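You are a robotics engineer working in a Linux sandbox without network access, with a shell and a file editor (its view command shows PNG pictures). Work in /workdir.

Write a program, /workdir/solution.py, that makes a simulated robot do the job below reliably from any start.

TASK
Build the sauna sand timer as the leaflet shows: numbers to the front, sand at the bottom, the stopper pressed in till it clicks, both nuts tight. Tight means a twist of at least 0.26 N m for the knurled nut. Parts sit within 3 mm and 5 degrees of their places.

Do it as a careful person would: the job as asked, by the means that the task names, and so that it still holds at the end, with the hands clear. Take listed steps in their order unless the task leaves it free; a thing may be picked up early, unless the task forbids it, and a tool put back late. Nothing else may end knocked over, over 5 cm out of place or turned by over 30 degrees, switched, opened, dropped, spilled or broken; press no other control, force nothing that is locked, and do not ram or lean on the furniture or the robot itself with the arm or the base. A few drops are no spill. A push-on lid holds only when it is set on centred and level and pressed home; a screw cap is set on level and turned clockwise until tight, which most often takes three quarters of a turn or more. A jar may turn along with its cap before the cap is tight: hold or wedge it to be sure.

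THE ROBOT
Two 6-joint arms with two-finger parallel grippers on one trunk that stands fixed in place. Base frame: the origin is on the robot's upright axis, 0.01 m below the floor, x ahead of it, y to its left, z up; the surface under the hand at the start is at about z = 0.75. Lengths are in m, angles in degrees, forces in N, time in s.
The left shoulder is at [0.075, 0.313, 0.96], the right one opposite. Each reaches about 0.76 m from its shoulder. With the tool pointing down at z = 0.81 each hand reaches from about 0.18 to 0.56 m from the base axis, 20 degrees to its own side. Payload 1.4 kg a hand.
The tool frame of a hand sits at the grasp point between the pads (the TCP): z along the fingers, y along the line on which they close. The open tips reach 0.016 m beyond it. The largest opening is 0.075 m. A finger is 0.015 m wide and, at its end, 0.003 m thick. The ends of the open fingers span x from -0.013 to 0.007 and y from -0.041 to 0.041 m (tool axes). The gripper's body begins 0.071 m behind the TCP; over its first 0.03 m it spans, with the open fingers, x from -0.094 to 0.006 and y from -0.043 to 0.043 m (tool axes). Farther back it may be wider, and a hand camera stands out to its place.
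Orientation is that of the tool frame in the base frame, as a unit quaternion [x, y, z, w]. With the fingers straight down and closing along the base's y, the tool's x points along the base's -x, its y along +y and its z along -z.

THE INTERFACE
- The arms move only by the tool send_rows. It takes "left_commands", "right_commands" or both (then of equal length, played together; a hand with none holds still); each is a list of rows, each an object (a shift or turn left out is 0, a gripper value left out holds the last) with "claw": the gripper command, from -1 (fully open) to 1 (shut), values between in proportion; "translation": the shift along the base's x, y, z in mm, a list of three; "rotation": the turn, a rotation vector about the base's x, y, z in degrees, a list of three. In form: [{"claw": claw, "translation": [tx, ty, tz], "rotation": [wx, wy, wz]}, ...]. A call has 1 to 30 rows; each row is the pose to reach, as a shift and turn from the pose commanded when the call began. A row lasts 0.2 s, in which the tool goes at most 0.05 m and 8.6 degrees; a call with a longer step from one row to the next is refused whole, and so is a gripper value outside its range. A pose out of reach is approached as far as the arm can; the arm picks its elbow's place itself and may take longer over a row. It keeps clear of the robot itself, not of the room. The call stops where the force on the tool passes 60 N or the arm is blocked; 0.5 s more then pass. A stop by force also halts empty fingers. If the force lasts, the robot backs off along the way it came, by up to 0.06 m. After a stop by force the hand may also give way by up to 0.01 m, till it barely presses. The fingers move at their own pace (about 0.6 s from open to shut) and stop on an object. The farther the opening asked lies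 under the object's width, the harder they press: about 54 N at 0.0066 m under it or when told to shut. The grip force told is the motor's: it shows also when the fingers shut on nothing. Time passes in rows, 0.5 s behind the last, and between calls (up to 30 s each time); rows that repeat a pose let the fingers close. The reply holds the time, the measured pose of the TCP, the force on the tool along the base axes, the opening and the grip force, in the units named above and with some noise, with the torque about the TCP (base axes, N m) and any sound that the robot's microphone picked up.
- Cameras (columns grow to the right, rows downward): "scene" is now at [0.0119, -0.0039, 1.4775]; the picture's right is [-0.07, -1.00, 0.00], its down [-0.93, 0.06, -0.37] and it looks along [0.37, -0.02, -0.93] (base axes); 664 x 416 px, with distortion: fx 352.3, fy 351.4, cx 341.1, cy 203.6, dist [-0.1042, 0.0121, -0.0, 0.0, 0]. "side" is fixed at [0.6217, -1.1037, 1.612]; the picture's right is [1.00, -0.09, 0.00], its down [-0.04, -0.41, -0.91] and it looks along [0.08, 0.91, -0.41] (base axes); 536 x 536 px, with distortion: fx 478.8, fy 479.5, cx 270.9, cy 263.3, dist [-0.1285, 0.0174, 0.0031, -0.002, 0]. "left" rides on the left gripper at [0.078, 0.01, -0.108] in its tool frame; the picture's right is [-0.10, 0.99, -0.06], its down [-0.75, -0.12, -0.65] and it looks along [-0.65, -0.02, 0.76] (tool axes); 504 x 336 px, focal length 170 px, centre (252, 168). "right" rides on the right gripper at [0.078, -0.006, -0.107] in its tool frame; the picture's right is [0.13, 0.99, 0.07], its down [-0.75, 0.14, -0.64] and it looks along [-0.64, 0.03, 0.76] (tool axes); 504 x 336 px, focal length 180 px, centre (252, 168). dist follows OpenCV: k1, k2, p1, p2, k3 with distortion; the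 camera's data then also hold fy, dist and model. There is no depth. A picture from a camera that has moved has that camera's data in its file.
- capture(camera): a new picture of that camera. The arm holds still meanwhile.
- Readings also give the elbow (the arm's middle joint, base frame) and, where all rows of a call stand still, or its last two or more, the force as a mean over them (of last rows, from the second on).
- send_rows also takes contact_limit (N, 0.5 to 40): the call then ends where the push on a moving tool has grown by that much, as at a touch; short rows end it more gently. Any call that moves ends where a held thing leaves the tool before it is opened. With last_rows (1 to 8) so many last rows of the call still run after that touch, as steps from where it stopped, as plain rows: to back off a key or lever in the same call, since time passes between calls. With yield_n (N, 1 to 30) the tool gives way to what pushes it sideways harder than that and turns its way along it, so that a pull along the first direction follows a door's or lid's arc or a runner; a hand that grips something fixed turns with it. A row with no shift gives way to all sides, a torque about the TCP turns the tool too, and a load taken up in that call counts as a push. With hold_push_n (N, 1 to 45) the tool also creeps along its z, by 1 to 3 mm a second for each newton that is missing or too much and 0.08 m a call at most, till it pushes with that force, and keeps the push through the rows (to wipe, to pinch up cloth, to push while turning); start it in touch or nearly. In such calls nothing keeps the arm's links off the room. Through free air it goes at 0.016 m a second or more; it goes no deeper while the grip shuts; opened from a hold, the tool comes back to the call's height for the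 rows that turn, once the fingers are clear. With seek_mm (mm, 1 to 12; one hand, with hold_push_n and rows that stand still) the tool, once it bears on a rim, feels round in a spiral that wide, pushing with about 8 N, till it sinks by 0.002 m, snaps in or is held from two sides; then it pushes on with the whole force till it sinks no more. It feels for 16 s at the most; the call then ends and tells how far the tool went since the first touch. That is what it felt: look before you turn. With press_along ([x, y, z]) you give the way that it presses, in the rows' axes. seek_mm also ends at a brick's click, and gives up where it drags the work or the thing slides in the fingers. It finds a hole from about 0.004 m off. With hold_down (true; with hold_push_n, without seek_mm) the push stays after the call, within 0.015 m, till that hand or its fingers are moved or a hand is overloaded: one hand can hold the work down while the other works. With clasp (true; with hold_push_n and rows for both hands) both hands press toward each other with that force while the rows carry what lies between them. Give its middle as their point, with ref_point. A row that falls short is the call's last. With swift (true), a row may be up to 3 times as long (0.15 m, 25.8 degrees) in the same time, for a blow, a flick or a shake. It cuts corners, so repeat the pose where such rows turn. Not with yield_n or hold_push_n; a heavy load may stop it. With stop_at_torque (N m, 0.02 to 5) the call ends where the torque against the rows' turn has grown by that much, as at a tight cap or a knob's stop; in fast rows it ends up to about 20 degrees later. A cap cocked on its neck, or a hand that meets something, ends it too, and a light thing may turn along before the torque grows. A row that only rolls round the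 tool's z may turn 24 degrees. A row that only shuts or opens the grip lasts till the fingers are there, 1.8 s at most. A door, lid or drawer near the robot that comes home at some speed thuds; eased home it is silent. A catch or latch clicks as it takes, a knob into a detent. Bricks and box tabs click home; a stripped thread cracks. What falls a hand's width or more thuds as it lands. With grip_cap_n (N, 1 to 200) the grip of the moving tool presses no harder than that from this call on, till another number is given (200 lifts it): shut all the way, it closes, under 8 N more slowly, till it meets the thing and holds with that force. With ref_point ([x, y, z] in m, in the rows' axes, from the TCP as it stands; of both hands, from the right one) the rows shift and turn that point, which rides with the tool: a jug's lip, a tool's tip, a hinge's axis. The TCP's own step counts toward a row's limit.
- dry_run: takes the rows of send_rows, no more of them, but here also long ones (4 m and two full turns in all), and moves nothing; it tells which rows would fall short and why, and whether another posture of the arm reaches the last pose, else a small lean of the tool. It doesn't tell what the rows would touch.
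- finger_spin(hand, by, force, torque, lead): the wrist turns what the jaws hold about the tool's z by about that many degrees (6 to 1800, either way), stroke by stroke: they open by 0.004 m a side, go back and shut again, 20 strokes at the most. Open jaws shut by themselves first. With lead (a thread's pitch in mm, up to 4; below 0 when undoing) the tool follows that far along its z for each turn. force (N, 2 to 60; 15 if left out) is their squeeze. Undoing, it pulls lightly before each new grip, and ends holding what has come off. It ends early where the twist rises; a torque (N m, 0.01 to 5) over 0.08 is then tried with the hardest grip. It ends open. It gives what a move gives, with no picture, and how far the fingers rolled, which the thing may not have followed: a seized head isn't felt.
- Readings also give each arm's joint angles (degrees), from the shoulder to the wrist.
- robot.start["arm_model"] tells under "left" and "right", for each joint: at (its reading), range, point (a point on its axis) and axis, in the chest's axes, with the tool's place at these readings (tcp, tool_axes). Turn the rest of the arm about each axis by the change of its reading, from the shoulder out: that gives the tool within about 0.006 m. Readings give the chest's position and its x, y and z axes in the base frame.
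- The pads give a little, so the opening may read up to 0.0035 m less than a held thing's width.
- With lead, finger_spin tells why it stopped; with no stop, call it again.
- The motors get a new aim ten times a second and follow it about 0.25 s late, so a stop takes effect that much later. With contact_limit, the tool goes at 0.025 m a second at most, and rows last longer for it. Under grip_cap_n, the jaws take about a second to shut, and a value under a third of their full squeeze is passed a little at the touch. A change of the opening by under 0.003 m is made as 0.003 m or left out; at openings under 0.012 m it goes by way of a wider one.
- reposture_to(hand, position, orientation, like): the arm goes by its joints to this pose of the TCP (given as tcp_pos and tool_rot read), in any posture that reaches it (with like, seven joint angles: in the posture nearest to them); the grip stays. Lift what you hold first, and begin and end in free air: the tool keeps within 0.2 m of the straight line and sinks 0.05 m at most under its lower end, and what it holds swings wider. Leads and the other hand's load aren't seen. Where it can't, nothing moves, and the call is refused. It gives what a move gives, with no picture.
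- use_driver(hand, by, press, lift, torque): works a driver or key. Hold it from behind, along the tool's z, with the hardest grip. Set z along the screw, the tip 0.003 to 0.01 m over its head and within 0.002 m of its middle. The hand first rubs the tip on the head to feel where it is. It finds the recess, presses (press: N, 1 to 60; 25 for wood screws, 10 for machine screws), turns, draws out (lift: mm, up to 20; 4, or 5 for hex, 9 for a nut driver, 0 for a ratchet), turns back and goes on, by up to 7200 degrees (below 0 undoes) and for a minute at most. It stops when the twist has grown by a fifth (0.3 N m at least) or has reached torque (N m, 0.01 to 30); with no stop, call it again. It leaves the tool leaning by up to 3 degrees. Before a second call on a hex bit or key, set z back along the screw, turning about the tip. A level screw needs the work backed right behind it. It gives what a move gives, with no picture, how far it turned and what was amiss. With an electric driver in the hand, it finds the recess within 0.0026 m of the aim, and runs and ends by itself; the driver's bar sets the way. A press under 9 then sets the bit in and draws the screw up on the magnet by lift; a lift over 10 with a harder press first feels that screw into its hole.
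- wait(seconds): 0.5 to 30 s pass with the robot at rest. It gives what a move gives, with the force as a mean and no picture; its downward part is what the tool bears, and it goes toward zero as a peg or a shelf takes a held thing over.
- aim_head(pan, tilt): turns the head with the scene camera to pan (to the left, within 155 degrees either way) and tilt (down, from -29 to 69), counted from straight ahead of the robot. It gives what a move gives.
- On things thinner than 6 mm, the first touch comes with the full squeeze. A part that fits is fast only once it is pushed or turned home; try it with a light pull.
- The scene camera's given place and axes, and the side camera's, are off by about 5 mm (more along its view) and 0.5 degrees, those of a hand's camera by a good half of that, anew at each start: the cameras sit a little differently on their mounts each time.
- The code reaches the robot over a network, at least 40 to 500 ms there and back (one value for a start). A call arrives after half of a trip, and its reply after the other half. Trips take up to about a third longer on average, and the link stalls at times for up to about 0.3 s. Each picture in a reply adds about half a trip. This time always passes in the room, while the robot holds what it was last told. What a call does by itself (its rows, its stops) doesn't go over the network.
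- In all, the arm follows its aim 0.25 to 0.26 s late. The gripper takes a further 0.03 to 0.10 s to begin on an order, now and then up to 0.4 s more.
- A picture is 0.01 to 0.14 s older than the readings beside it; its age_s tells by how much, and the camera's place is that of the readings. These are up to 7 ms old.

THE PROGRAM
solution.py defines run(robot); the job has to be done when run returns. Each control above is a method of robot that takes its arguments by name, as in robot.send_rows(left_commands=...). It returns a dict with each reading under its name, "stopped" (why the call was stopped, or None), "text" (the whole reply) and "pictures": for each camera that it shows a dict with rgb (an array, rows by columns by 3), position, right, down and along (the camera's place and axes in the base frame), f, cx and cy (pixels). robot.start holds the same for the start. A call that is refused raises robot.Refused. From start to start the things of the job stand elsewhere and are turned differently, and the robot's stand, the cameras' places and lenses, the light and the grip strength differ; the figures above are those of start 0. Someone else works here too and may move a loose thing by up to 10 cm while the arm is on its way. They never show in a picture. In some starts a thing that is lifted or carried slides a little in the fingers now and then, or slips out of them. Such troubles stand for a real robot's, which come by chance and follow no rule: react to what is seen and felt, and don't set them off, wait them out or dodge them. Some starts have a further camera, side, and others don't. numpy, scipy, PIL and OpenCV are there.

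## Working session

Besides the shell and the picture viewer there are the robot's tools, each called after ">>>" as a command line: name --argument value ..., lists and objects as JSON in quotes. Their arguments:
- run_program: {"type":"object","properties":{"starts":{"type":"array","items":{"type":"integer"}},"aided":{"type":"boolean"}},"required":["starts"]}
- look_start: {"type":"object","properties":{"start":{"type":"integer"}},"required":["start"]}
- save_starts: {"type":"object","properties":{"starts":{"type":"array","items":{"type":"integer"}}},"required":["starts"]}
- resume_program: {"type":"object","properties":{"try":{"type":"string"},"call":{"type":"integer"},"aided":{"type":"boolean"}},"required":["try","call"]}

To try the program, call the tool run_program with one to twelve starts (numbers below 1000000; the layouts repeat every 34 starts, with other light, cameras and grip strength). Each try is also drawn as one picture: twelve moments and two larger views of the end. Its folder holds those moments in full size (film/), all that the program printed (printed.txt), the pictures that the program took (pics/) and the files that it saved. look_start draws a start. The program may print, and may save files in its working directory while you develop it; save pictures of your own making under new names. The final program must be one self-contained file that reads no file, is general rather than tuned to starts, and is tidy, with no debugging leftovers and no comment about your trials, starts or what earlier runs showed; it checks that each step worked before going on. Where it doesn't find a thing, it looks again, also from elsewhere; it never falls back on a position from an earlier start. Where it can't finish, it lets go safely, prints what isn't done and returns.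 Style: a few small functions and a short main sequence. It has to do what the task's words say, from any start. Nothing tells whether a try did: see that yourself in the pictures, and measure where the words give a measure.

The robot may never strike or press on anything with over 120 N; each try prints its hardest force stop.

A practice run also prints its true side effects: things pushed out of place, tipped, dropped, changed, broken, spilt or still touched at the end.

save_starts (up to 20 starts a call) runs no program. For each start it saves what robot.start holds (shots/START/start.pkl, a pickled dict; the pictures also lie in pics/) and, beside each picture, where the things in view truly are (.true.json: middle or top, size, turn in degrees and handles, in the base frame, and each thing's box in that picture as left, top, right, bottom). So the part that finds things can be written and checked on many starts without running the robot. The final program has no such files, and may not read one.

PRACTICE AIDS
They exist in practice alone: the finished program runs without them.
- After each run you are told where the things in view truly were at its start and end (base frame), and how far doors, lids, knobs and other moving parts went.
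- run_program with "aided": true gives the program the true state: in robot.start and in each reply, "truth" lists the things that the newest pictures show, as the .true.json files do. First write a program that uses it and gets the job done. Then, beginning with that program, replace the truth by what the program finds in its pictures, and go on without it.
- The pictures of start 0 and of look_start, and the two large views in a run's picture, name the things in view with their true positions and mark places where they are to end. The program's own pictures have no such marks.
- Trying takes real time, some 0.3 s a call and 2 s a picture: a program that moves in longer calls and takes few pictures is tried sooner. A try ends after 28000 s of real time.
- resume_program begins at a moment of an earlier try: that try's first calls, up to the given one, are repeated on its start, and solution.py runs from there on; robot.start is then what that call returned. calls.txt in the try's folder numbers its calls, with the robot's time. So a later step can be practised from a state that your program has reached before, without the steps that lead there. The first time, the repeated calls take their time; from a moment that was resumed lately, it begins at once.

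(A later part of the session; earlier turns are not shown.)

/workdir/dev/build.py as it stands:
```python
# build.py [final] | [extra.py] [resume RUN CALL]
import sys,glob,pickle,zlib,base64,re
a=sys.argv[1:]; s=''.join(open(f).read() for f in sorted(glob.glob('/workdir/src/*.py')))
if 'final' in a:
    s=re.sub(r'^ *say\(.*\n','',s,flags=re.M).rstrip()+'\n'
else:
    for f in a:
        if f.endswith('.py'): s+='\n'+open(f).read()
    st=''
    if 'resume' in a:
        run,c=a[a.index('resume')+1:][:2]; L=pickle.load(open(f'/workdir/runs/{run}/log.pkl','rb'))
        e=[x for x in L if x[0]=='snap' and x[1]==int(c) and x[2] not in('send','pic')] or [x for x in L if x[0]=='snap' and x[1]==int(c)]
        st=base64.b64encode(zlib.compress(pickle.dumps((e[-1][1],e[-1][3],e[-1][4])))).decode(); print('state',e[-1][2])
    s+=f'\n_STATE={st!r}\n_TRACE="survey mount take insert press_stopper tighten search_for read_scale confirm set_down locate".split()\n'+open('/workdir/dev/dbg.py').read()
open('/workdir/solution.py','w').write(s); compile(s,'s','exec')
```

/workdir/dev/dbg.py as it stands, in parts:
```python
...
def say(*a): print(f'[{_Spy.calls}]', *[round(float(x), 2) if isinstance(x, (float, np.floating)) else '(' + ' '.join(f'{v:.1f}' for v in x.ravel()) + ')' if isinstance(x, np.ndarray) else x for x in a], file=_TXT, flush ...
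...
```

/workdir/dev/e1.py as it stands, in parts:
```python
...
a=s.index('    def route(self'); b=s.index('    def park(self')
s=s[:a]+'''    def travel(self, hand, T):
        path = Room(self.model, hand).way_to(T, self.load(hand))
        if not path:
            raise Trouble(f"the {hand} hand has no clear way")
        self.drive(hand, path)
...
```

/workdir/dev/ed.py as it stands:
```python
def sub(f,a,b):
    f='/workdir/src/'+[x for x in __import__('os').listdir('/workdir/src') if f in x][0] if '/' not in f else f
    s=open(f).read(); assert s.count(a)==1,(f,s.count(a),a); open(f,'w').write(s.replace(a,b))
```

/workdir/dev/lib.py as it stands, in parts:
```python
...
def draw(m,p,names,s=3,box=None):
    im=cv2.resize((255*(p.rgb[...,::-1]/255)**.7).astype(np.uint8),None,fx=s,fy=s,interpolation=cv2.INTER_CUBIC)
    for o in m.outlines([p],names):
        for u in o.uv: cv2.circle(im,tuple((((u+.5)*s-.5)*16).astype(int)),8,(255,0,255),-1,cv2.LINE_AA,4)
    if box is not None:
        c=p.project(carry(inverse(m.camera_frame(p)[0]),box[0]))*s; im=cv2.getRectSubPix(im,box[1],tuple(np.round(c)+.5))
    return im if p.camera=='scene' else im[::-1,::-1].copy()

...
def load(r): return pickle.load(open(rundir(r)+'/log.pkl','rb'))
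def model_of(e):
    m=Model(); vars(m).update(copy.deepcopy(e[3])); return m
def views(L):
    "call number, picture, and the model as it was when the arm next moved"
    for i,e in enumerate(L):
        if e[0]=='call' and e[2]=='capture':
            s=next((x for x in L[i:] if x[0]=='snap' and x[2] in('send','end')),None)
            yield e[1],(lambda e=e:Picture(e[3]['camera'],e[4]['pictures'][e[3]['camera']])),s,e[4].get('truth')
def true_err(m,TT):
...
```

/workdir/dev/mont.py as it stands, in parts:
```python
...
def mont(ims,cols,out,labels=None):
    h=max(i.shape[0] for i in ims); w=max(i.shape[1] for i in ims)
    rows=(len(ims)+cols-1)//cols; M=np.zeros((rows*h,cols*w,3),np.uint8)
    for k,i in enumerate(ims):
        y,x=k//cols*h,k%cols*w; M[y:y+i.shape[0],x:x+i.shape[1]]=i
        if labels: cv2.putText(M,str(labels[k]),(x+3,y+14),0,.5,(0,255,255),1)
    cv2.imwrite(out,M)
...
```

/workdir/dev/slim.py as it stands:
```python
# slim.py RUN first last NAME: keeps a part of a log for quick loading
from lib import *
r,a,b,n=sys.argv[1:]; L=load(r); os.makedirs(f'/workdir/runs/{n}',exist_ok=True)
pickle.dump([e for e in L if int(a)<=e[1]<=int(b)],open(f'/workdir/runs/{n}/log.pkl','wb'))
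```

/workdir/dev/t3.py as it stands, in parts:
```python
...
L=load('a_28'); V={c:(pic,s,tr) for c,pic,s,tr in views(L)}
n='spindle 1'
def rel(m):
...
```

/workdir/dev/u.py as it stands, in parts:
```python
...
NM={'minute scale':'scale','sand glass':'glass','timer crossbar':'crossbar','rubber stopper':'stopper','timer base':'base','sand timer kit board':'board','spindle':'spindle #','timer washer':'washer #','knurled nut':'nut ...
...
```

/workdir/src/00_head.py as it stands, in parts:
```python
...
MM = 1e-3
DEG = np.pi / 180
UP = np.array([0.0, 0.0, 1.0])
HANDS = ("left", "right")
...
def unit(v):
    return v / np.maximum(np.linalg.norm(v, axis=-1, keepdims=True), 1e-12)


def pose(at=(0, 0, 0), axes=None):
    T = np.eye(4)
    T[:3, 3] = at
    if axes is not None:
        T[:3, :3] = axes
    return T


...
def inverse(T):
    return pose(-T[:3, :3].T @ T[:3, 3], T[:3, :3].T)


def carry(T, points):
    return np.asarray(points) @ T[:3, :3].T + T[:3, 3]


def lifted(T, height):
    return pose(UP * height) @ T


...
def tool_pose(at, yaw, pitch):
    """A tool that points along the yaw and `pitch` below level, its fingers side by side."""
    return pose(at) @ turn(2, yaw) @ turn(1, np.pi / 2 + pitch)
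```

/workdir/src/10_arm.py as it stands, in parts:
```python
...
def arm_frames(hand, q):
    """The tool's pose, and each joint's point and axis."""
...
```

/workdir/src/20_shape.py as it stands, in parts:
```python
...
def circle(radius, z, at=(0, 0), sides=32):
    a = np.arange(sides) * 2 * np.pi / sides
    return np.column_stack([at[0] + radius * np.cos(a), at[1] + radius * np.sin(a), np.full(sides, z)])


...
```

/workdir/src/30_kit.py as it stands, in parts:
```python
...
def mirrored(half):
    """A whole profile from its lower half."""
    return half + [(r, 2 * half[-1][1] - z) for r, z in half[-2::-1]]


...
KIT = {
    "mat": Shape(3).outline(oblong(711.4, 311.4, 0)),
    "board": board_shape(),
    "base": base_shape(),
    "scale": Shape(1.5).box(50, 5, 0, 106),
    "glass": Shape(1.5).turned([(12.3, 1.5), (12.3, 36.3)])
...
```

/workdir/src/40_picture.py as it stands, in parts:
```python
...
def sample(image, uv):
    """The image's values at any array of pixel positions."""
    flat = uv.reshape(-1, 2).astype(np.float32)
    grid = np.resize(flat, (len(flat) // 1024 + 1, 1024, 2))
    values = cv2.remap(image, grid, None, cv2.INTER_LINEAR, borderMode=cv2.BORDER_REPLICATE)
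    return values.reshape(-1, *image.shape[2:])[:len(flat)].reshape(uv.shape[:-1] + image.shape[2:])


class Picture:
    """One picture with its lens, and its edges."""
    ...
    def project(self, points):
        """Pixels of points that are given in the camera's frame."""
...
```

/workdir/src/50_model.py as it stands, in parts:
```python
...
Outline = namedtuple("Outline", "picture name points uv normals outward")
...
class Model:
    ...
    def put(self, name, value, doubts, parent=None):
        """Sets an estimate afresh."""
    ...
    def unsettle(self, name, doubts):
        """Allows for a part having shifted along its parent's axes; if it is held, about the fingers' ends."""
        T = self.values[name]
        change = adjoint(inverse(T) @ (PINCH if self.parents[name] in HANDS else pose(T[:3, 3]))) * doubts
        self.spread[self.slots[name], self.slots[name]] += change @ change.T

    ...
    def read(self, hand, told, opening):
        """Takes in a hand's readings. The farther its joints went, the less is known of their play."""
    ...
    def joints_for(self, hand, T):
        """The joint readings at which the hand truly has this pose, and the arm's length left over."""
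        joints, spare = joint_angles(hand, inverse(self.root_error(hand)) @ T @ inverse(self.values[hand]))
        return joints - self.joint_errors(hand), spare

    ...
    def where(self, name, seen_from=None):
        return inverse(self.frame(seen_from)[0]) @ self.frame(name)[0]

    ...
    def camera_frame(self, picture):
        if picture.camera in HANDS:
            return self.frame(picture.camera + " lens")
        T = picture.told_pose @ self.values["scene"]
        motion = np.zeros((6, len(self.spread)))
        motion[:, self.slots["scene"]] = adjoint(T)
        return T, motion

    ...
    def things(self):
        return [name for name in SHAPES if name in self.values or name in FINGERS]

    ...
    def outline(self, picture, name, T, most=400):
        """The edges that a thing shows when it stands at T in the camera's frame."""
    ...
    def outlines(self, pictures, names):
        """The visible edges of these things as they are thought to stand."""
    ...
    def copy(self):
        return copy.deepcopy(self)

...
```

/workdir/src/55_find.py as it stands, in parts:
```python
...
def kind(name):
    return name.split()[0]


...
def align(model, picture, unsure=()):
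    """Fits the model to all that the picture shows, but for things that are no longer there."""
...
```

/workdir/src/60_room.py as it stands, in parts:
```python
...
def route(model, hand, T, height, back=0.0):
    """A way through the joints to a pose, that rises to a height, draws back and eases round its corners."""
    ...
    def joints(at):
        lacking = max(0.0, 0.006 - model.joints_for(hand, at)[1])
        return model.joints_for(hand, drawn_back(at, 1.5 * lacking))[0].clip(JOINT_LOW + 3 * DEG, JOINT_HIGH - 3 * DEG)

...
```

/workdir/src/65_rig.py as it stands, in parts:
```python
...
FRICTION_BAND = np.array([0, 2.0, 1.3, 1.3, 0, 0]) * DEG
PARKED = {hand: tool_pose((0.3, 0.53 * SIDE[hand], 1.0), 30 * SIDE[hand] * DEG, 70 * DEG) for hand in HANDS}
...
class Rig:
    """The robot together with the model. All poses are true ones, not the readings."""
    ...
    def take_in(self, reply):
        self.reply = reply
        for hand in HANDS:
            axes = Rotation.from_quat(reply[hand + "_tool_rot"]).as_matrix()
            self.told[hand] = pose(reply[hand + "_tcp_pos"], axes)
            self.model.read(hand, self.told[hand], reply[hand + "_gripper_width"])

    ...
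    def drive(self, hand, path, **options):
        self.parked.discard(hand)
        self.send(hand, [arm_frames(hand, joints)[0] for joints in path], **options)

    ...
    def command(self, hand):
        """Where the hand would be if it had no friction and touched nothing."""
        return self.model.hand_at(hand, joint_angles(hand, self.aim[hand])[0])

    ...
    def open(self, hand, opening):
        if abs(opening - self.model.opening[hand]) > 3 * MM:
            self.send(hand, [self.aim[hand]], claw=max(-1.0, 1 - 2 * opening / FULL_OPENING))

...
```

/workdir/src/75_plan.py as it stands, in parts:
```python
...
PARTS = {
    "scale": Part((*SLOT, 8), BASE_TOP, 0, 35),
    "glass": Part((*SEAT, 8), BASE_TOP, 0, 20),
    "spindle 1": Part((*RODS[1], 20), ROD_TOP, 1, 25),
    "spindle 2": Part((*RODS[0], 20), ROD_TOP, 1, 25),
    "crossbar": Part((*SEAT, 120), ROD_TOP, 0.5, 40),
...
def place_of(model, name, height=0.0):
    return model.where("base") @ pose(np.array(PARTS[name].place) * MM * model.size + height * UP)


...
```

View /workdir/pics/b.png

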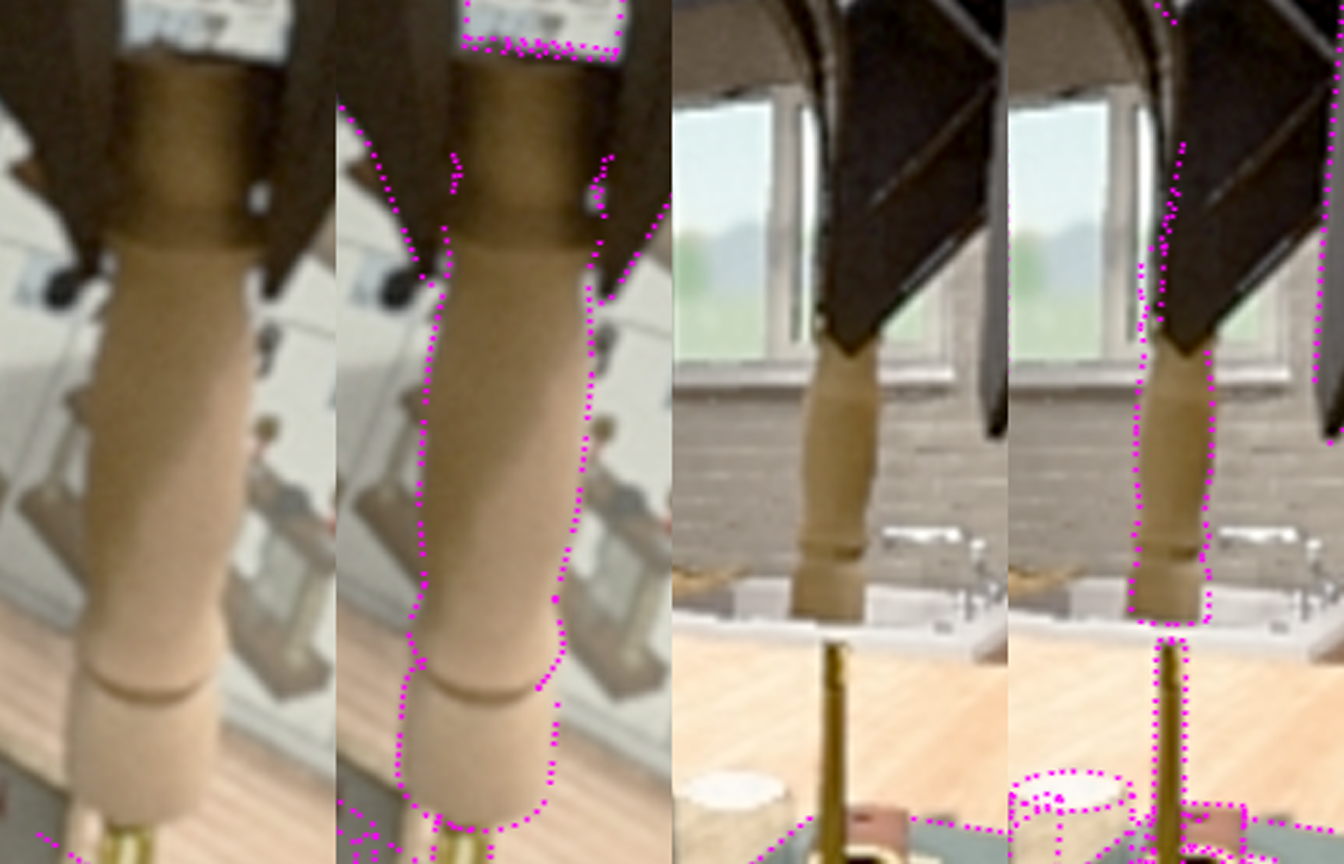

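```bash
cd /workdir; cat > dev/m3.py <<'E'
def run(robot):
    rig = Rig(robot); model = rig.model
    dice = np.random.default_rng(1)
    for hand, at, yaw, pitch in (("right", (0.45, -0.07, 1.0), 27, 50), ("left", (0.42, 0.2, 1.0), -10, 66)):
        T = tool_pose(at, yaw * DEG, pitch * DEG)
        rig.drive(hand, route(model, hand, T, 1.03))
        tip = inverse(T) @ pose(np.array(at) - 0.08 * UP)
        def J(T): return model.joints_for(hand, T)[0]
        _, points, axes = arm_frames(hand, J(T))
        out = np.cross(axes[1], UP); B = np.array([out, np.cross(UP, out), UP])
        say(hand, J(T) / DEG, (J(lifted(T, 0.012)) - J(T)) / DEG)
        for tag, side, shares in (("none", np.zeros(6), (0.95, 0.7, 0.47, 0.3, 0.17, 0.07, 0, 0)),
                          ("all", np.array([1.2, 0, 0, 0, 2.5, 2.5]), (0.95, 0.7, 0.47, 0.3, 0.17, 0.07, 0, 0)),
                          ("wrist", np.array([0, 0, 0, 0, 2.5, 0]), (0.95, 0.7, 0.47, 0.3, 0.17, 0.07, 0, 0)),
                          ):
            R = []
            for i in range(11):
                d = np.append(dice.uniform(-2, 2, 2), 0) * MM
                end = pose(B.T @ d) @ T
                if tag == "wrist":
                    swing = np.cross(axes[4], (T @ tip)[:3, 3] - points[4])
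                    end = pose(B.T @ d + (T @ tip)[:3, 3], Rotation.from_rotvec(axes[4] * d[1] / (swing @ B[1])).as_matrix()) @ inverse(tip)
                start, low, high = J(rig.command(hand)), J(end), J(lifted(end, 0.012))
                top = high + np.tanh((high - low) / (0.35 * DEG)) * FRICTION_BAND
                s = side * DEG
                path = [start + top - low, top + s, top + s, top + 0.5 * s, top + 0.2 * s, (top + high) / 2 + 0.05 * s]
                path += [low + share * (high - low) for share in shares]
                rig.drive(hand, path)
                e = B @ ((model.where(hand) - end) @ tip)[:3, 3] / MM
                say(tag, d[:2] / MM, e, np.round((model.joints[hand] - low) / DEG, 2).tolist())
                R.append(e)
            say('==', hand, tag, np.mean(R[1:], 0), np.round(np.std(R[1:], 0), 2).tolist())
        rig.drive(hand, route(model, hand, PARKED[hand], 1.03))
E
python dev/build.py dev/m3.py
```

```text
(no output)
```

>>> run_program --starts '[28,1]' --aided true

```text
start 28: the program ran to its end; ended at 275 s after 72 calls; force stops 0; side effects: none; picture: runs/039_start28/film.png
truly, at the start (base frame, m): minute scale middle [0.522, 0.269, 0.808], turned -91.0 degrees; sand glass middle [0.517, 0.164, 0.813], turned -154.0 degrees; spindle middle [0.4, 0.273, 0.804], turned -122.0 degrees; spindle middle [0.384, 0.189, 0.804], turned -145.0 degrees; timer crossbar middle [0.499, -0.237, 0.77], turned 105.0 degrees; timer washer middle [0.414, -0.243, 0.766], turned -67.0 degrees; timer washer middle [0.41, -0.308, 0.766], turned 87.0 degrees; rubber stopper middle [0.353, -0.109, 0.767], turned 134.0 degrees; knurled nut middle [0.34, -0.256, 0.764], turned -21.0 degrees; knurled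 nut middle [0.306, -0.313, 0.764], turned -179.0 degrees; timer base middle [0.455, -0.015, 0.826], turned -93.0 degrees; sand timer kit board middle [0.423, -0.014, 0.764], turned -93.0 degrees
truly, at the end (base frame, m): minute scale middle [0.522, 0.269, 0.808], turned -91.0 degrees; sand glass middle [0.517, 0.164, 0.813], turned -154.0 degrees; spindle middle [0.4, 0.273, 0.804], turned -122.0 degrees; spindle middle [0.384, 0.189, 0.804], turned -145.0 degrees; timer crossbar middle [0.499, -0.237, 0.77], turned 105.0 degrees; timer washer middle [0.414, -0.243, 0.766], turned -67.0 degrees; timer washer middle [0.41, -0.308, 0.766], turned 87.0 degrees; rubber stopper middle [0.353, -0.109, 0.767], turned 134.0 degrees; knurled nut middle [0.34, -0.256, 0.764], turned -21.0 degrees; knurled nut middle [0.306, -0.313, 0.764], turned -179.0 degrees

start 1: the program ran to its end; ended at 262 s after 73 calls; force stops 0; side effects: none; picture: runs/039_start1/film.png
truly, at the start (base frame, m): minute scale middle [0.584, 0.251, 0.796], turned 95.0 degrees; sand glass middle [0.593, 0.144, 0.801], turned -163.0 degrees; spindle middle [0.456, 0.214, 0.791], turned 103.0 degrees; spindle middle [0.471, 0.124, 0.791], turned -25.0 degrees; timer crossbar middle [0.635, -0.281, 0.757], turned -85.0 degrees; timer washer middle [0.542, -0.286, 0.752], turned -71.0 degrees; timer washer middle [0.548, -0.353, 0.752], turned 90.0 degrees; rubber stopper middle [0.485, -0.227, 0.753], turned -138.0 degrees; knurled nut middle [0.458, -0.275, 0.751], turned 154.0 degrees; knurled nut middle [0.459, -0.386, 0.751], turned 35.0 degrees
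truly, at the end (base frame, m): minute scale middle [0.584, 0.251, 0.796], turned 95.0 degrees; sand glass middle [0.593, 0.144, 0.801], turned -163.0 degrees; spindle middle [0.456, 0.214, 0.791], turned 103.0 degrees; spindle middle [0.471, 0.124, 0.791], turned -25.0 degrees; timer crossbar middle [0.635, -0.281, 0.757], turned -85.0 degrees; timer washer middle [0.542, -0.286, 0.752], turned -71.0 degrees; timer washer middle [0.548, -0.353, 0.752], turned 90.0 degrees; rubber stopper middle [0.485, -0.227, 0.753], turned -138.0 degrees; knurled nut middle [0.458, -0.275, 0.751], turned 154.0 degrees; knurled nut middle [0.459, -0.386, 0.751], turned 35.0 degrees
```

```bash
cd /workdir; cat runs/039_start28/log.txt | cut -c1-120; grep == runs/039_start1/log.txt
```

```text
[1] right (31.1 13.9 91.7 35.2 92.2 3.3) (-0.0 0.0 -2.7 2.7 -0.0 -0.0)
[2] none (0.0 1.8) (0.6 2.0 5.4) [-0.02, -0.16, -0.93, 0.86, -0.34, 0.48]
[3] none (-1.4 1.8) (0.6 1.9 4.0) [-0.04, 0.16, -1.13, 1.02, -0.31, 0.47]
[4] none (-0.8 -0.3) (1.2 3.8 4.8) [0.14, 0.18, -1.3, 1.07, -0.18, 0.58]
[5] none (1.3 -0.4) (-0.1 3.6 4.9) [0.18, -0.26, -0.71, 0.78, -0.16, 0.45]
[6] none (0.2 -1.9) (-0.2 2.2 3.8) [0.2, -0.05, -0.82, 0.88, -0.01, 0.35]
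[7] none (1.0 0.2) (-0.5 0.1 4.1) [0.05, -0.24, -0.6, 0.74, -0.07, 0.22]
[8] none (-0.7 1.2) (-1.0 -1.0 2.2) [-0.09, 0.06, -0.7, 0.89, -0.19, 0.03]
[9] none (-0.8 -0.2) (-0.3 0.3 2.3) [-0.05, 0.1, -0.72, 0.78, -0.04, 0.16]
[10] none (-1.5 -0.4) (0.7 0.5 2.9) [-0.02, 0.3, -1.11, 0.96, -0.04, 0.19]
[11] none (-1.2 -1.0) (0.2 1.1 2.8) [0.05, 0.2, -0.96, 0.91, 0.04, 0.35]
[12] none (1.0 -0.9) (0.1 1.0 5.1) [0.02, -0.26, -0.73, 0.76, -0.03, 0.22]
[12] == right none (0.1 1.4 3.7) [0.59, 1.46, 1.03]
[13] all (-0.1 1.9) (0.6 -0.3 3.8) [0.22, -0.03, -0.77, 0.68, 0.55, 0.64]
[14] all (1.8 0.9) (0.3 0.6 5.6) [0.26, -0.33, -0.7, 0.69, 0.59, 0.44]
[15] all (0.2 -0.9) (-0.2 2.3 1.6) [0.25, -0.05, -0.3, 0.37, 0.52, 0.33]
[16] all (-1.4 1.9) (0.2 -0.8 -0.8) [0.32, 0.25, -0.2, 0.13, 0.59, 0.27]
[17] all (0.1 -1.5) (0.1 2.3 2.8) [0.32, 0.1, -0.8, 0.78, 0.81, 0.76]
[18] all (0.5 1.1) (-0.2 -0.6 2.3) [0.21, 0.01, -0.56, 0.61, 0.49, 0.17]
[19] all (0.5 1.7) (-0.4 -0.4 2.1) [0.2, 0.03, -0.57, 0.67, 0.45, 0.63]
[20] all (-1.8 0.1) (0.4 0.7 -0.9) [0.31, 0.45, -0.49, 0.38, 0.84, 0.79]
[21] all (-0.2 -1.8) (0.0 2.7 1.3) [0.26, 0.12, -0.51, 0.52, 0.49, 0.69]
[22] all (0.6 1.4) (-0.6 -1.4 3.4) [0.31, 0.07, -0.95, 1.07, 0.7, 0.59]
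[23] all (0.4 -1.0) (0.5 1.6 3.9) [0.17, -0.05, -0.78, 0.71, 0.55, 0.64]
[23] == right all (0.0 0.7 2.2) [0.34, 1.4, 1.91]
[24] wrist (1.4 0.0) (-0.0 -0.3 2.8) [0.27, -0.22, -0.27, 0.31, 0.76, 0.34]
[25] wrist (0.0 1.0) (0.2 0.3 2.0) [0.14, 0.13, -0.65, 0.6, 0.42, 0.35]
[26] wrist (-1.4 1.3) (-0.7 -0.0 -1.0) [0.22, 0.37, -0.44, 0.54, 0.57, 0.27]
[27] wrist (0.7 1.1) (0.3 -0.5 3.4) [0.05, 0.02, -0.78, 0.73, 0.48, 0.2]
[28] wrist (-1.2 1.2) (-0.3 -0.9 -0.4) [0.17, 0.36, -0.52, 0.54, 0.68, 0.33]
[29] wrist (-1.2 -1.7) (-0.7 -1.3 -0.1) [0.11, 0.38, -0.66, 0.77, 0.62, 0.07]
[30] wrist (1.4 1.4) (0.4 -1.5 3.9) [0.11, -0.08, -0.7, 0.64, 0.6, 0.14]
[31] wrist (1.5 -0.1) (-0.3 -1.0 2.3) [0.13, -0.08, -0.42, 0.49, 0.62, 0.07]
[32] wrist (-0.9 -2.0) (1.1 -0.6 0.8) [0.06, 0.47, -0.85, 0.58, 0.36, 0.17]
[33] wrist (0.6 0.9) (-0.2 -1.3 0.9) [0.1, 0.11, -0.41, 0.43, 0.47, 0.02]
[34] wrist (1.3 -0.9) (-0.0 -0.9 4.7) [0.13, -0.01, -1.04, 1.05, 0.58, 0.17]
[34] == right wrist (-0.0 -0.8 1.7) [0.52, 0.54, 1.82]
[37] left (16.0 10.6 90.2 56.2 92.2 5.5) (-0.0 0.2 -3.0 2.8 -0.0 -0.0)
[38] none (-1.1 0.6) (-1.5 0.0 -2.4) [-0.05, 0.71, -0.49, 0.65, -0.12, -0.13]
[39] none (1.2 1.9) (-1.1 -1.5 -1.2) [-0.01, 0.81, -0.87, 0.91, -0.19, 0.04]
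[40] none (-1.4 -0.1) (-1.6 0.5 -1.6) [-0.07, 0.59, -0.5, 0.69, -0.0, 0.06]
[41] none (1.6 -0.3) (-1.1 0.6 -2.3) [-0.08, 0.66, -0.42, 0.52, -0.07, 0.1]
[42] none (0.4 -1.9) (-0.5 0.3 -1.3) [-0.14, 0.65, -0.6, 0.58, -0.2, -0.09]
[43] none (0.7 1.7) (-1.1 -3.5 -1.4) [0.17, 0.79, -0.81, 0.87, -0.07, 0.31]
[44] none (1.3 1.5) (-0.9 -1.2 -0.9) [0.1, 0.88, -1.03, 1.04, 0.02, 0.3]
[45] none (0.6 -1.0) (-1.6 1.4 -1.9) [-0.03, 0.72, -0.61, 0.77, -0.11, -0.06]
[46] none (1.1 -1.2) (-2.5 0.7 -2.5) [-0.14, 0.51, -0.22, 0.59, -0.13, -0.05]
[47] none (1.3 -1.7) (-1.2 0.5 -1.7) [-0.16, 0.63, -0.52, 0.62, -0.25, -0.19]
[48] none (1.3 -1.3) (-1.3 0.1 -1.4) [-0.1, 0.75, -0.75, 0.85, -0.18, -0.13]
[48] == left none (-1.3 -0.2 -1.6) [0.51, 1.36, 0.48]
[49] all (-0.5 -0.7) (-0.9 0.2 -2.2) [0.17, 0.79, -0.6, 0.64, 0.45, 0.24]
[50] all (0.8 -1.3) (-1.8 -0.2 -1.7) [0.17, 0.91, -0.92, 1.08, 0.34, 0.37]
[51] all (-0.4 -2.0) (-0.8 -0.5 -1.5) [0.33, 0.88, -0.88, 0.88, 0.55, 0.48]
[52] all (-1.0 -0.3) (0.0 -1.6 -1.7) [0.18, 0.86, -0.78, 0.63, 0.41, 0.34]
[53] all (-1.6 0.5) (-0.6 0.1 -1.8) [0.12, 0.81, -0.71, 0.69, 0.24, 0.14]
[54] all (-0.5 0.9) (-0.7 -0.1 -2.0) [0.2, 0.7, -0.51, 0.52, 0.42, 0.29]
[55] all (0.6 -0.3) (-1.0 1.7 -2.5) [0.24, 0.64, -0.34, 0.43, 0.48, 0.34]
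[56] all (1.5 0.5) (-0.5 -0.6 -1.8) [0.34, 0.61, -0.44, 0.44, 0.5, 0.57]
[57] all (1.2 -0.6) (-1.2 -0.1 -0.7) [0.17, 0.72, -0.87, 0.95, 0.25, 0.14]
[58] all (0.2 -1.2) (-1.6 0.4 -1.7) [0.09, 0.78, -0.73, 0.89, 0.27, 0.18]
[59] all (2.0 -1.0) (-2.1 -0.4 -2.3) [0.22, 0.36, -0.05, 0.39, 0.34, 0.13]
[59] == left all (-1.0 -0.1 -1.8) [0.62, 0.77, 0.46]
[60] wrist (-1.0 -1.7) (-0.9 -1.4 -1.4) [0.09, 1.0, -1.06, 1.05, 0.28, 0.24]
[61] wrist (-1.0 1.1) (-0.2 0.3 -1.3) [0.25, 0.91, -0.94, 0.82, 0.6, 0.15]
[62] wrist (0.8 -1.5) (-1.8 0.5 -2.4) [0.13, 0.66, -0.42, 0.64, 0.26, 0.2]
[63] wrist (-0.5 -0.3) (-1.5 -0.1 -2.1) [0.12, 0.78, -0.64, 0.78, 0.3, 0.1]
[64] wrist (0.7 -0.2) (-0.8 0.4 -1.3) [0.1, 0.83, -0.87, 0.87, 0.31, 0.21]
[65] wrist (0.3 1.4) (-1.3 1.0 -1.3) [0.1, 0.52, -0.46, 0.61, 0.39, -0.07]
[66] wrist (0.9 -0.5) (-1.3 0.7 -0.6) [0.01, 0.84, -1.05, 1.11, 0.08, -0.04]
[67] wrist (-0.2 -0.5) (-0.7 0.7 -1.7) [0.07, 0.78, -0.7, 0.69, 0.22, 0.0]
[68] wrist (-1.6 -1.2) (-1.6 1.4 -1.6) [0.05, 0.59, -0.51, 0.69, 0.35, -0.01]
[69] wrist (-0.9 -0.7) (-0.6 1.8 -1.6) [0.07, 0.72, -0.63, 0.61, 0.52, 0.08]
[70] wrist (-0.7 0.3) (-2.3 1.0 -2.6) [-0.06, 0.66, -0.41, 0.71, 0.26, -0.0]
[70] == left wrist (-1.2 0.8 -1.7) [0.59, 0.53, 0.55]
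[72] cpu 1
[13] == right none (-0.9 1.5 2.3) [0.41, 0.88, 1.62]
[24] == right all (-0.5 0.5 3.6) [0.41, 1.18, 1.38]
[35] == right wrist (-0.8 -0.9 2.5) [0.49, 0.52, 1.52]
[49] == left none (-1.2 0.4 -2.1) [0.32, 1.24, 0.67]
[60] == left all (-1.0 -0.1 -1.9) [0.32, 0.79, 0.73]
[71] == left wrist (-1.2 1.3 -2.4) [0.34, 0.59, 0.64]
```

```bash
cd /workdir/dev; export OMP_NUM_THREADS=1 OPENBLAS_NUM_THREADS=1; python slim.py 038_start28 838 1083 b_28; grep -E "> mount|STUCK|placed" ../runs/038_start1/log.txt | cut -c1-70 | head -40 | tr '\n' ' '; cat > t4.py <<'E'
from lib import *
np.set_printoptions(precision=2,suppress=True,linewidth=200)
ims=[]
for r,cs,n in (('a_28',(191,198,206,222),'spindle 1'),('b_28',range(845,868),'spindle 2')):
    L=load(r)
    for c,pic,s,tr in views(L):
        if c not in cs: continue
        m=model_of(s); p=pic(); T=inverse(m.camera_frame(p)[0])@m.where(n); eye=inverse(T)[:3,3]
        if np.linalg.norm(eye)>0.24: continue
        side=unit(np.cross(UP,eye))
        x,z=np.meshgrid(np.arange(-16,16,1/7),np.arange(108,-10,-1/7))
        P=(x[...,None]*side+z[...,None]*UP)*MM*m.size
        im=(255*(sample(p.rgb,p.project(carry(T,P)))/255)**.7).astype(np.uint8)[...,::-1].copy()
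        for rr,zz in mirrored([(10.5, 0), (10.5, 11.8), (8.15, 16.2), (10.44, 21), (8.66, 27.3),(10.41, 40), (10.5, 50)]):
            for s in (1,-1): cv2.circle(im,(int((16+s*rr)*7),int((108-zz)*7)),2,(255,0,255),-1)
        cv2.putText(im,str(c),(2,12),0,.45,(0,255,255)); ims.append(im); print(c,eye*1000/m.size,[x['tilt'] for x in tr if x['name']=='spindle'],m.where(n)[:2,2]/DEG)
cv2.imwrite('/workdir/pics/b.png',cv2.hconcat(ims[:7]))
E
python t4.py
```

```text
[16] > mount scale [120] STUCK (-2.1 5.0 4.2) (0.4 -0.3 1.4) [130] placed False (0.5 20.1 5.5) (1.3 -0.2) base (-0.9 32.3 0.0) [130] > mount glass [247] STUCK (1.5 1.6 9.7) (-0.2 -0.2 4.1) [348] STUCK (2.4 1.8 9.9) (0.0 0.1 1.9) [435] STUCK (2.7 3.2 9.8) (-0.4 -0.3 2.9) [529] STUCK (4.9 6.2 9.3) (-0.1 0.7 3.5) [618] STUCK (3.0 4.4 9.2) (-1.1 0.5 2.3) [705] STUCK (4.9 3.2 9.2) (0.7 1.0 1.7) [801] STUCK (4.1 4.4 9.0) (-0.4 -0.1 1.9) [886] STUCK (3.4 4.5 9.1) (-0.1 1.4 2.3) [973] STUCK (1.1 0.9 9.2) (-0.6 0.6 1.0) [1066] STUCK (3.6 5.4 9.1) (-0.1 0.0 1.3) [1154] STUCK (2.8 3.8 9.2) (0.2 0.5 1.5) [1243] STUCK (1.9 4.5 9.3) (0.1 0.7 0.5) [1335] STUCK (3.8 4.6 9.2) (0.0 0.1 1.0) [1430] STUCK (4.0 3.5 9.3) (-0.1 -0.5 2.8) [1485] STUCK (0.8 0.8 2.2) (-1.4 -0.2 2.5) [1494] placed True (0.1 -2.9 7.9) (0.1 0.2) base (-0.6 32.7 0.0) [1494] > mount spindle 1 [1564] placed True (56.2 -3.0 20.1) (-0.1 0.0) base (-0.6 33.0 0.0) [1564] > mount spindle 2 [1626] STUCK (2.5 3.3 2.3) (-0.9 0.5 3.7) [1688] placed False (-56.0 -3.0 20.0) (-0.0 -0.0) base (-0.4 32.9 0.0) [1688] > mount crossbar 191 [121.75 -57.41 182.97] [0, 0] [-0.06  0.05]
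198 [118.79 -65.18 130.76] [0, 0] [-0.05  0.06]
206 [123.64 -68.04 110.39] [0, 2] [2.67 5.26]
222 [122.26 -67.46 111.71] [0, 4] [-0.39 -0.29]
848 [  -6.33 -151.72  157.14] [0, 0] [ 0.07 -0.15]
854 [  -4.14 -150.21  129.74] [0, 0] [ 0.07 -0.14]
860 [  -4.81 -155.59  111.05] [2, 0] [ 5.03 -1.33]
864 [  -5.9  -148.85  128.78] [4, 0] [-4.08  1.74]
```

View /workdir/pics/b.png

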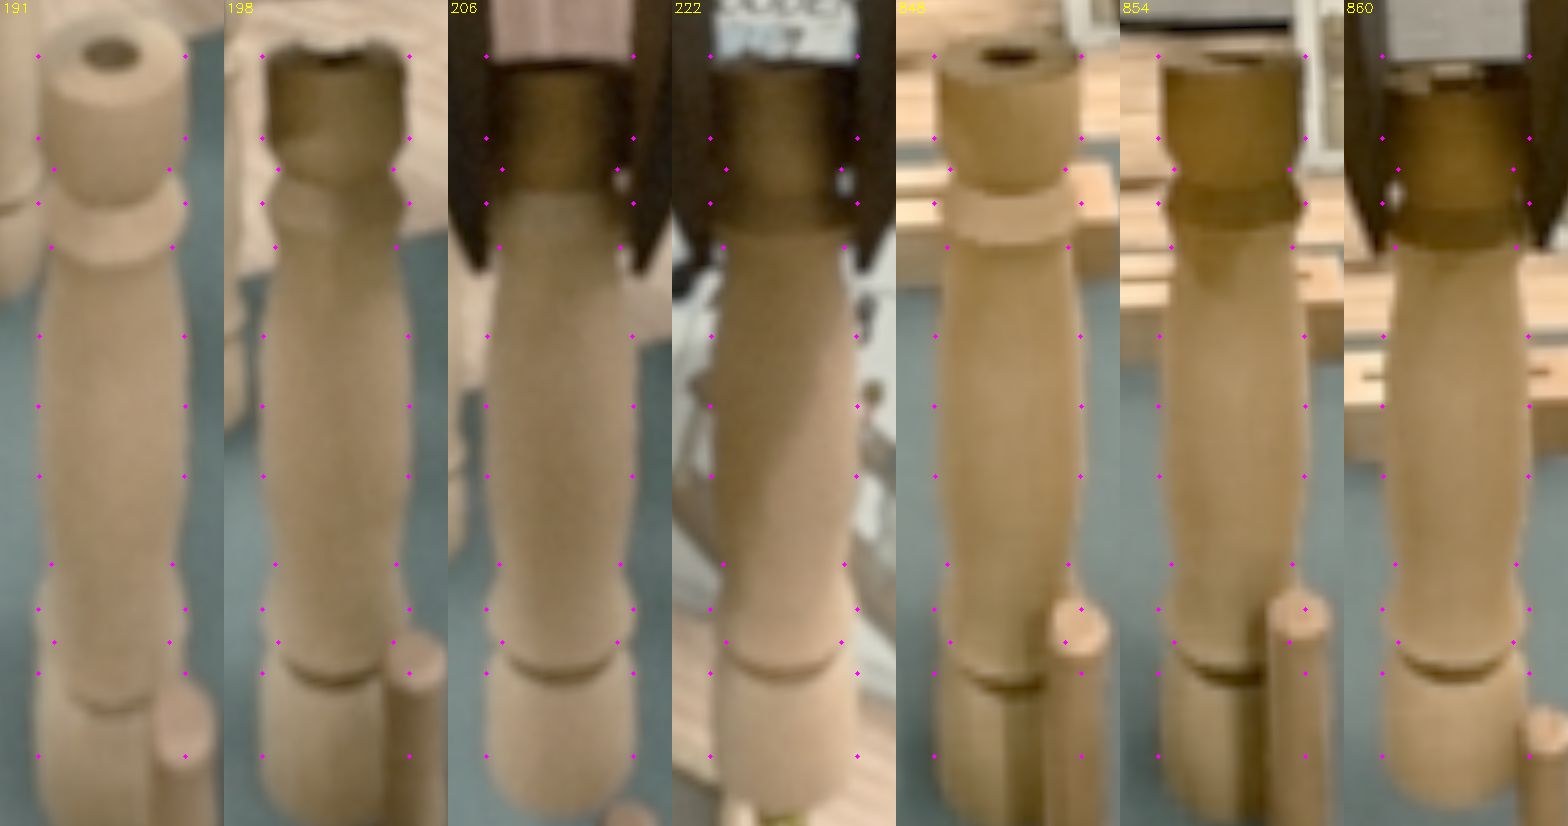

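```bash
cd /workdir/dev; export OMP_NUM_THREADS=1 OPENBLAS_NUM_THREADS=1; cp -r ../src ../src_038; python slim.py 038_start1 0 260 a_1; python slim.py 038_start1 1440 1700 b_1; cat ed.py; python - <<'E'
from ed import sub
sub('model','''class Model:
    """Where all''','''def crowded(outline):
    """Which points lie on inner edges that run too close beside others to be told from them."""
    offsets, normals = outline.uv - outline.uv[:, None], outline.normals
    across, along = (np.abs(np.einsum("ijk,ik->ij", offsets, way)) for way in (normals, normals[:, ::-1] * [1, -1]))
    beside = (np.abs(normals @ normals.T) > 0.85) & (along < 1.5) & (across > 0.3) & (across < 3)
    return beside.any(1) & (outline.outward == 0)


def without(outline, dropped):
    return Outline(*outline[:2], *(part[~dropped] for part in outline[2:]))


class Model:
    """Where all''')
sub('model','''            visible += [Outline(*o[:2], *(part[~h] for part in o[2:]))
                        for o, h in zip(found, hidden) if (~h).sum() > 5]''','''            visible += [without(o, h) for o, h in zip(found, hidden) if (~h).sum() > 5]''')
sub('model','''        outlines = self.outlines(pictures, names)
        if not outlines:
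            return
        edges''','''        outlines = [without(o, crowded(o)) for o in self.outlines(pictures, names)]
        if not outlines:
            return
        edges''')
E
cat > t5.py <<'E'
from lib import *
import lib
np.set_printoptions(precision=1,suppress=True,linewidth=200)
def go(r):
    L=load(r); rig=None; i=0; out=[]
    calls={e[1]:e for e in L if e[0]=='call'}
    for e in L:
        if e[0]=='snap':
            held=[n for n in PARTS if e[3]['parents'].get(n) in HANDS]
            if not held: rig=None
            elif rig is None and e[1]>L[0][1]:
                rig=Rig.__new__(Rig); rig.model=model_of(e); vars(rig).update(copy.deepcopy(e[4])); n=held[0]; g=rig.model.values[n].copy(); cnt=0
        elif rig and cnt<5:
            m=rig.model
            if e[2]=='capture': continue
            rig.take_in(e[4])
            if e[2]=='wait':
                cs=list(itertools.takewhile(lambda x:x and x[2]=='capture',[calls.get(e[1]+k) for k in (1,2)]))
                if not cs: continue
                ps=[Picture(x[3]['camera'],x[4]['pictures'][x[3]['camera']]) for x in cs]
                m.put(n,g,np.zeros(6),m.parents[n]); m.unsettle(n,np.array([1*MM,.7*MM,1*MM,.7*DEG,1.2*DEG,.7*DEG]))
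                for p in ps: align(m,p)
                cnt+=1
                t=max([x for x in cs[-1][4]['truth'] if NM.get(x['name'],'').startswith(kind(n))],key=lambda x:x['centre'][2])
                old=model_of(next(x for x in L if x[0]=='snap' and x[1]>=cs[-1][1] and x[2]=='send')) if cs[-1][1]<L[-1][1]-2 else m
                print(e[1],n,len(ps),'true tilt',t['tilt'],'new',round(np.linalg.norm(m.where(n)[:2,2])/DEG,1),'old',round(np.linalg.norm(old.where(n)[:2,2])/DEG,1),'foot',(inverse(place_of(m,n))@m.where(n))[:3,3]*1000,'old',(inverse(place_of(old,n))@old.where(n))[:3,3]*1000)
for r in sys.argv[1:]: go(r)
E
python t5.py a_28 b_28 a_1 b_1
```

```text
def sub(f,a,b):
    f='/workdir/src/'+[x for x in __import__('os').listdir('/workdir/src') if f in x][0] if '/' not in f else f
    s=open(f).read(); assert s.count(a)==1,(f,s.count(a),a); open(f,'w').write(s.replace(a,b))
41 scale 1 true tilt 1 new 2.3 old 2.5 foot [-286.6   28.1   25.9] old [-286.8   28.2   25.9]
46 scale 2 true tilt 2 new 2.4 old 2.4 foot [  1.4 -10.4  48.8] old [  1.4 -10.2  48.8]
54 scale 2 true tilt 1 new 3.0 old 0.6 foot [ 0.8 -7.7 21.1] old [ 1.3  0.9 20.8]
58 scale 2 true tilt 1 new 1.1 old 0.7 foot [ 0.1 -2.2 17.1] old [-0.  -0.1 17.5]
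63 scale 2 true tilt 1 new 1.5 old 0.9 foot [-0.1 -5.  14.5] old [-0.1 -0.3 14.5]
100 glass 1 true tilt 2 new 3.9 old 4.1 foot [-184.4   45.2   19.3] old [-184.8   45.1   19.4]
105 glass 2 true tilt 2 new 2.5 old 1.8 foot [  0.  -13.3  47.8] old [ -0.3 -13.9  47.8]
113 glass 2 true tilt 0 new 0.9 old 0.6 foot [-1.2  1.4 18.6] old [-1.3  1.2 18.8]
132 glass 2 true tilt 0 new 0.6 old 0.3 foot [-0.8  0.9 15.1] old [-1.   0.5 15.3]
142 glass 2 true tilt 0 new 0.7 old 0.5 foot [-0.4  0.8 15. ] old [-0.5  0.7 15.1]
205 spindle 1 1 true tilt 2 new 1.2 old 5.9 foot [-248.9  -78.9    9. ] old [-246.8  -80.2   10.2]
210 spindle 1 2 true tilt 3 new 2.5 old 0.7 foot [  0.1   0.6 141.4] old [  0.6  -0.6 142.1]
216 spindle 1 2 true tilt 4 new 3.2 old 0.2 foot [  0.4   1.6 129.4] old [  1.3   0.  130.1]
221 spindle 1 2 true tilt 4 new 3.4 old 0.5 foot [ -0.5   2.3 125.4] old [  0.3   0.7 126.1]
227 spindle 1 2 true tilt 4 new 3.5 old 1.1 foot [ -1.    1.7 123.3] old [ -0.2   0.5 124. ]
859 spindle 2 1 true tilt 2 new 1.7 old 5.2 foot [-234.7  -72.2    2.7] old [-234.6  -75.     3.9]
863 spindle 2 2 true tilt 4 new 4.0 old 4.4 foot [ -5.2   1.1 127. ] old [ -5.1   1.3 126.8]
868 spindle 2 2 true tilt 0 new 0.6 old 0.4 foot [  0.4  -0.9 130. ] old [  0.5  -0.7 129.8]
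890 spindle 2 2 true tilt 0 new 0.7 old 0.3 foot [ -0.2  -1.1 125.8] old [ -0.2  -1.  125.8]
895 spindle 2 2 true tilt 0 new 0.5 old 0.2 foot [ -0.   -0.6 124. ] old [  0.1  -0.4 123.8]
937 crossbar 1 true tilt 2 new 2.0 old 2.0 foot [220.7  55.1 -71.2] old [220.7  55.1 -71.2]
943 crossbar 2 true tilt 2 new 1.5 old 1.5 foot [ 9.6  5.6 42.1] old [ 9.6  5.6 42.1]
949 crossbar 2 true tilt 0 new 0.4 old 0.3 foot [ 0.3 -0.9 34.8] old [ 0.4 -0.9 34.8]
955 crossbar 2 true tilt 1 new 0.7 old 0.6 foot [-0.2 -0.3 30.9] old [-0.2 -0.2 30.9]
959 crossbar 2 true tilt 0 new 0.6 old 0.5 foot [ 0.  -0.5 28.2] old [ 0.1 -0.4 28.2]
1001 stopper 1 true tilt 1 new 4.2 old 5.7 foot [100.7 -94.7 -82.9] old [100.5 -94.5 -82.9]
1007 stopper 2 true tilt 8 new 5.1 old 0.5 foot [ 6.5  1.7 24.7] old [ 3.1  5.3 20.6]
1014 stopper 2 true tilt 8 new 4.9 old 1.4 foot [ 4.2 -2.5 20. ] old [ 0.6  1.3 16.2]
1020 stopper 2 true tilt 8 new 4.9 old 2.1 foot [ 3.9 -3.5 14.5] old [ 0.2  0.4 10.7]
1025 stopper 2 true tilt 8 new 7.7 old 2.5 foot [ 4.6 -4.8 13. ] old [ 0.7 -0.2  9.5]
40 scale 1 true tilt 2 new 4.4 old 2.5 foot [-293.4   26.6   21.7] old [-292.8   29.2   19.2]
44 scale 1 true tilt 7 new 8.0 old 7.7 foot [-237.2  -89.1   30.6] old [-238.8  -89.    31.2]
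50 scale 1 true tilt 6 new 7.3 old 7.1 foot [-237.6  -92.3    3.7] old [-239.3  -92.4    4.3]
86 scale 1 true tilt 9 new 9.2 old 10.3 foot [-239.4  -98.7   15. ] old [-238.5  -98.5   16. ]
92 scale 2 true tilt 1 new 0.7 old 0.4 foot [ -6.8 -16.8  48.1] old [ -6.7 -17.   48.2]
99 scale 2 true tilt 1 new 1.3 old 0.4 foot [-1.2  1.7 21.6] old [-0.8  0.3 21.6]
105 scale 2 true tilt 1 new 0.7 old 0.4 foot [-0.8  0.9 16.3] old [-0.5  0.2 16.1]
113 scale 2 true tilt 1 new 0.8 old 0.3 foot [-0.   1.  14.5] old [ 0.3  0.2 14.3]
154 glass 1 true tilt 2 new 2.9 old 3.0 foot [-190.    47.3   23.2] old [-190.3   47.    23.6]
159 glass 2 true tilt 1 new 1.9 old 1.9 foot [ -8.7 -10.2  48.1] old [ -8.6 -10.2  48.1]
166 glass 2 true tilt 1 new 1.1 old 0.8 foot [-0.1 -1.1 20.4] old [-0.1 -1.1 20.3]
177 glass 2 true tilt 2 new 2.0 old 0.2 foot [-2.1 -2.3 16.5] old [-1.1 -0.8 16.9]
200 glass 2 true tilt 2 new 1.9 old 0.2 foot [-2.5 -1.3 16.7] old [-1.5  0.2 16.9]
1449 glass 2 true tilt 1 new 0.5 old 0.4 foot [-0.9  0.9 17.5] old [-0.9  0.8 17.5]
1472 glass 2 true tilt 1 new 0.5 old 0.5 foot [ 1.1  1.5 16.2] old [ 1.1  1.5 16.2]
1479 glass 2 true tilt 1 new 0.1 old 0.1 foot [-0.   0.2 14.5] old [-0.   0.1 14.4]
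1487 glass 2 true tilt 2 new 1.4 old 1.8 foot [1.3 0.2 0.1] old [ 0.9 -0.3  0.1]
1516 spindle 1 1 true tilt 2 new 1.6 old 1.5 foot [-226.7  -69.5   10.6] old [-226.6  -69.6   10.8]
1522 spindle 1 2 true tilt 2 new 3.4 old 3.3 foot [  3.    1.7 141.6] old [  3.    1.6 141.8]
1530 spindle 1 2 true tilt 2 new 1.8 old 3.4 foot [  1.3  -0.5 133.4] old [  1.5  -0.9 133.7]
1538 spindle 1 2 true tilt 2 new 3.4 old 3.6 foot [ -0.8  -1.3 127.5] old [ -0.8  -1.4 127.7]
1543 spindle 1 2 true tilt 1 new 3.0 old 3.2 foot [ -0.4   0.2 126.5] old [ -0.4   0.2 126.5]
1586 spindle 2 1 true tilt 1 new 1.1 old 0.9 foot [-213.2  -76.3   10.1] old [-213.2  -76.3   10.3]
1590 spindle 2 2 true tilt 0 new 0.6 old 0.5 foot [ -9.    1.1 143.7] old [ -9.    1.2 143.6]
1598 spindle 2 2 true tilt 1 new 0.6 old 0.6 foot [  0.5   0.4 134.3] old [  0.5   0.4 134.4]
1602 spindle 2 2 true tilt 1 new 0.9 old 0.9 foot [ -0.1  -0.5 129.5] old [ -0.1  -0.5 129.6]
1607 spindle 2 2 true tilt 1 new 0.7 old 0.7 foot [  0.3  -0.1 126.3] old [  0.2  -0.1 126.4]
```

```bash
cd /workdir/dev; export OMP_NUM_THREADS=1 OPENBLAS_NUM_THREADS=1; python - <<'E'
s=open('t5.py').read()
s=s.replace("                cnt+=1\n","""                cnt+=1
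                if e[1] in SHOW:
                    for p in ps:
                        z=9 if kind(n) in('stopper','nut','washer') else 2.6
                        for names in (['mat'],m.things()): IMS.append(draw(m,p,names,z*(.6 if z>5 and p is ps[0] else 1),(carry(m.where(n),KIT[n].middle*m.size*.8),(360,400)))); LAB.append(f'{e[1]} {p.camera}')
""").replace("for r in sys.argv[1:]: go(r)","""SHOW=[int(a) for a in sys.argv[1:] if a.isdigit()]; IMS=[];LAB=[]
for r in sys.argv[1:]:
    if not r.isdigit(): go(r)
if IMS: mont(IMS,4,'/workdir/pics/b.png',LAB)""")
open('t5.py','w').write(s)
E
python t5.py a_28 b_28 54 1001 1020 >/dev/null
```

```text
(no output)
```

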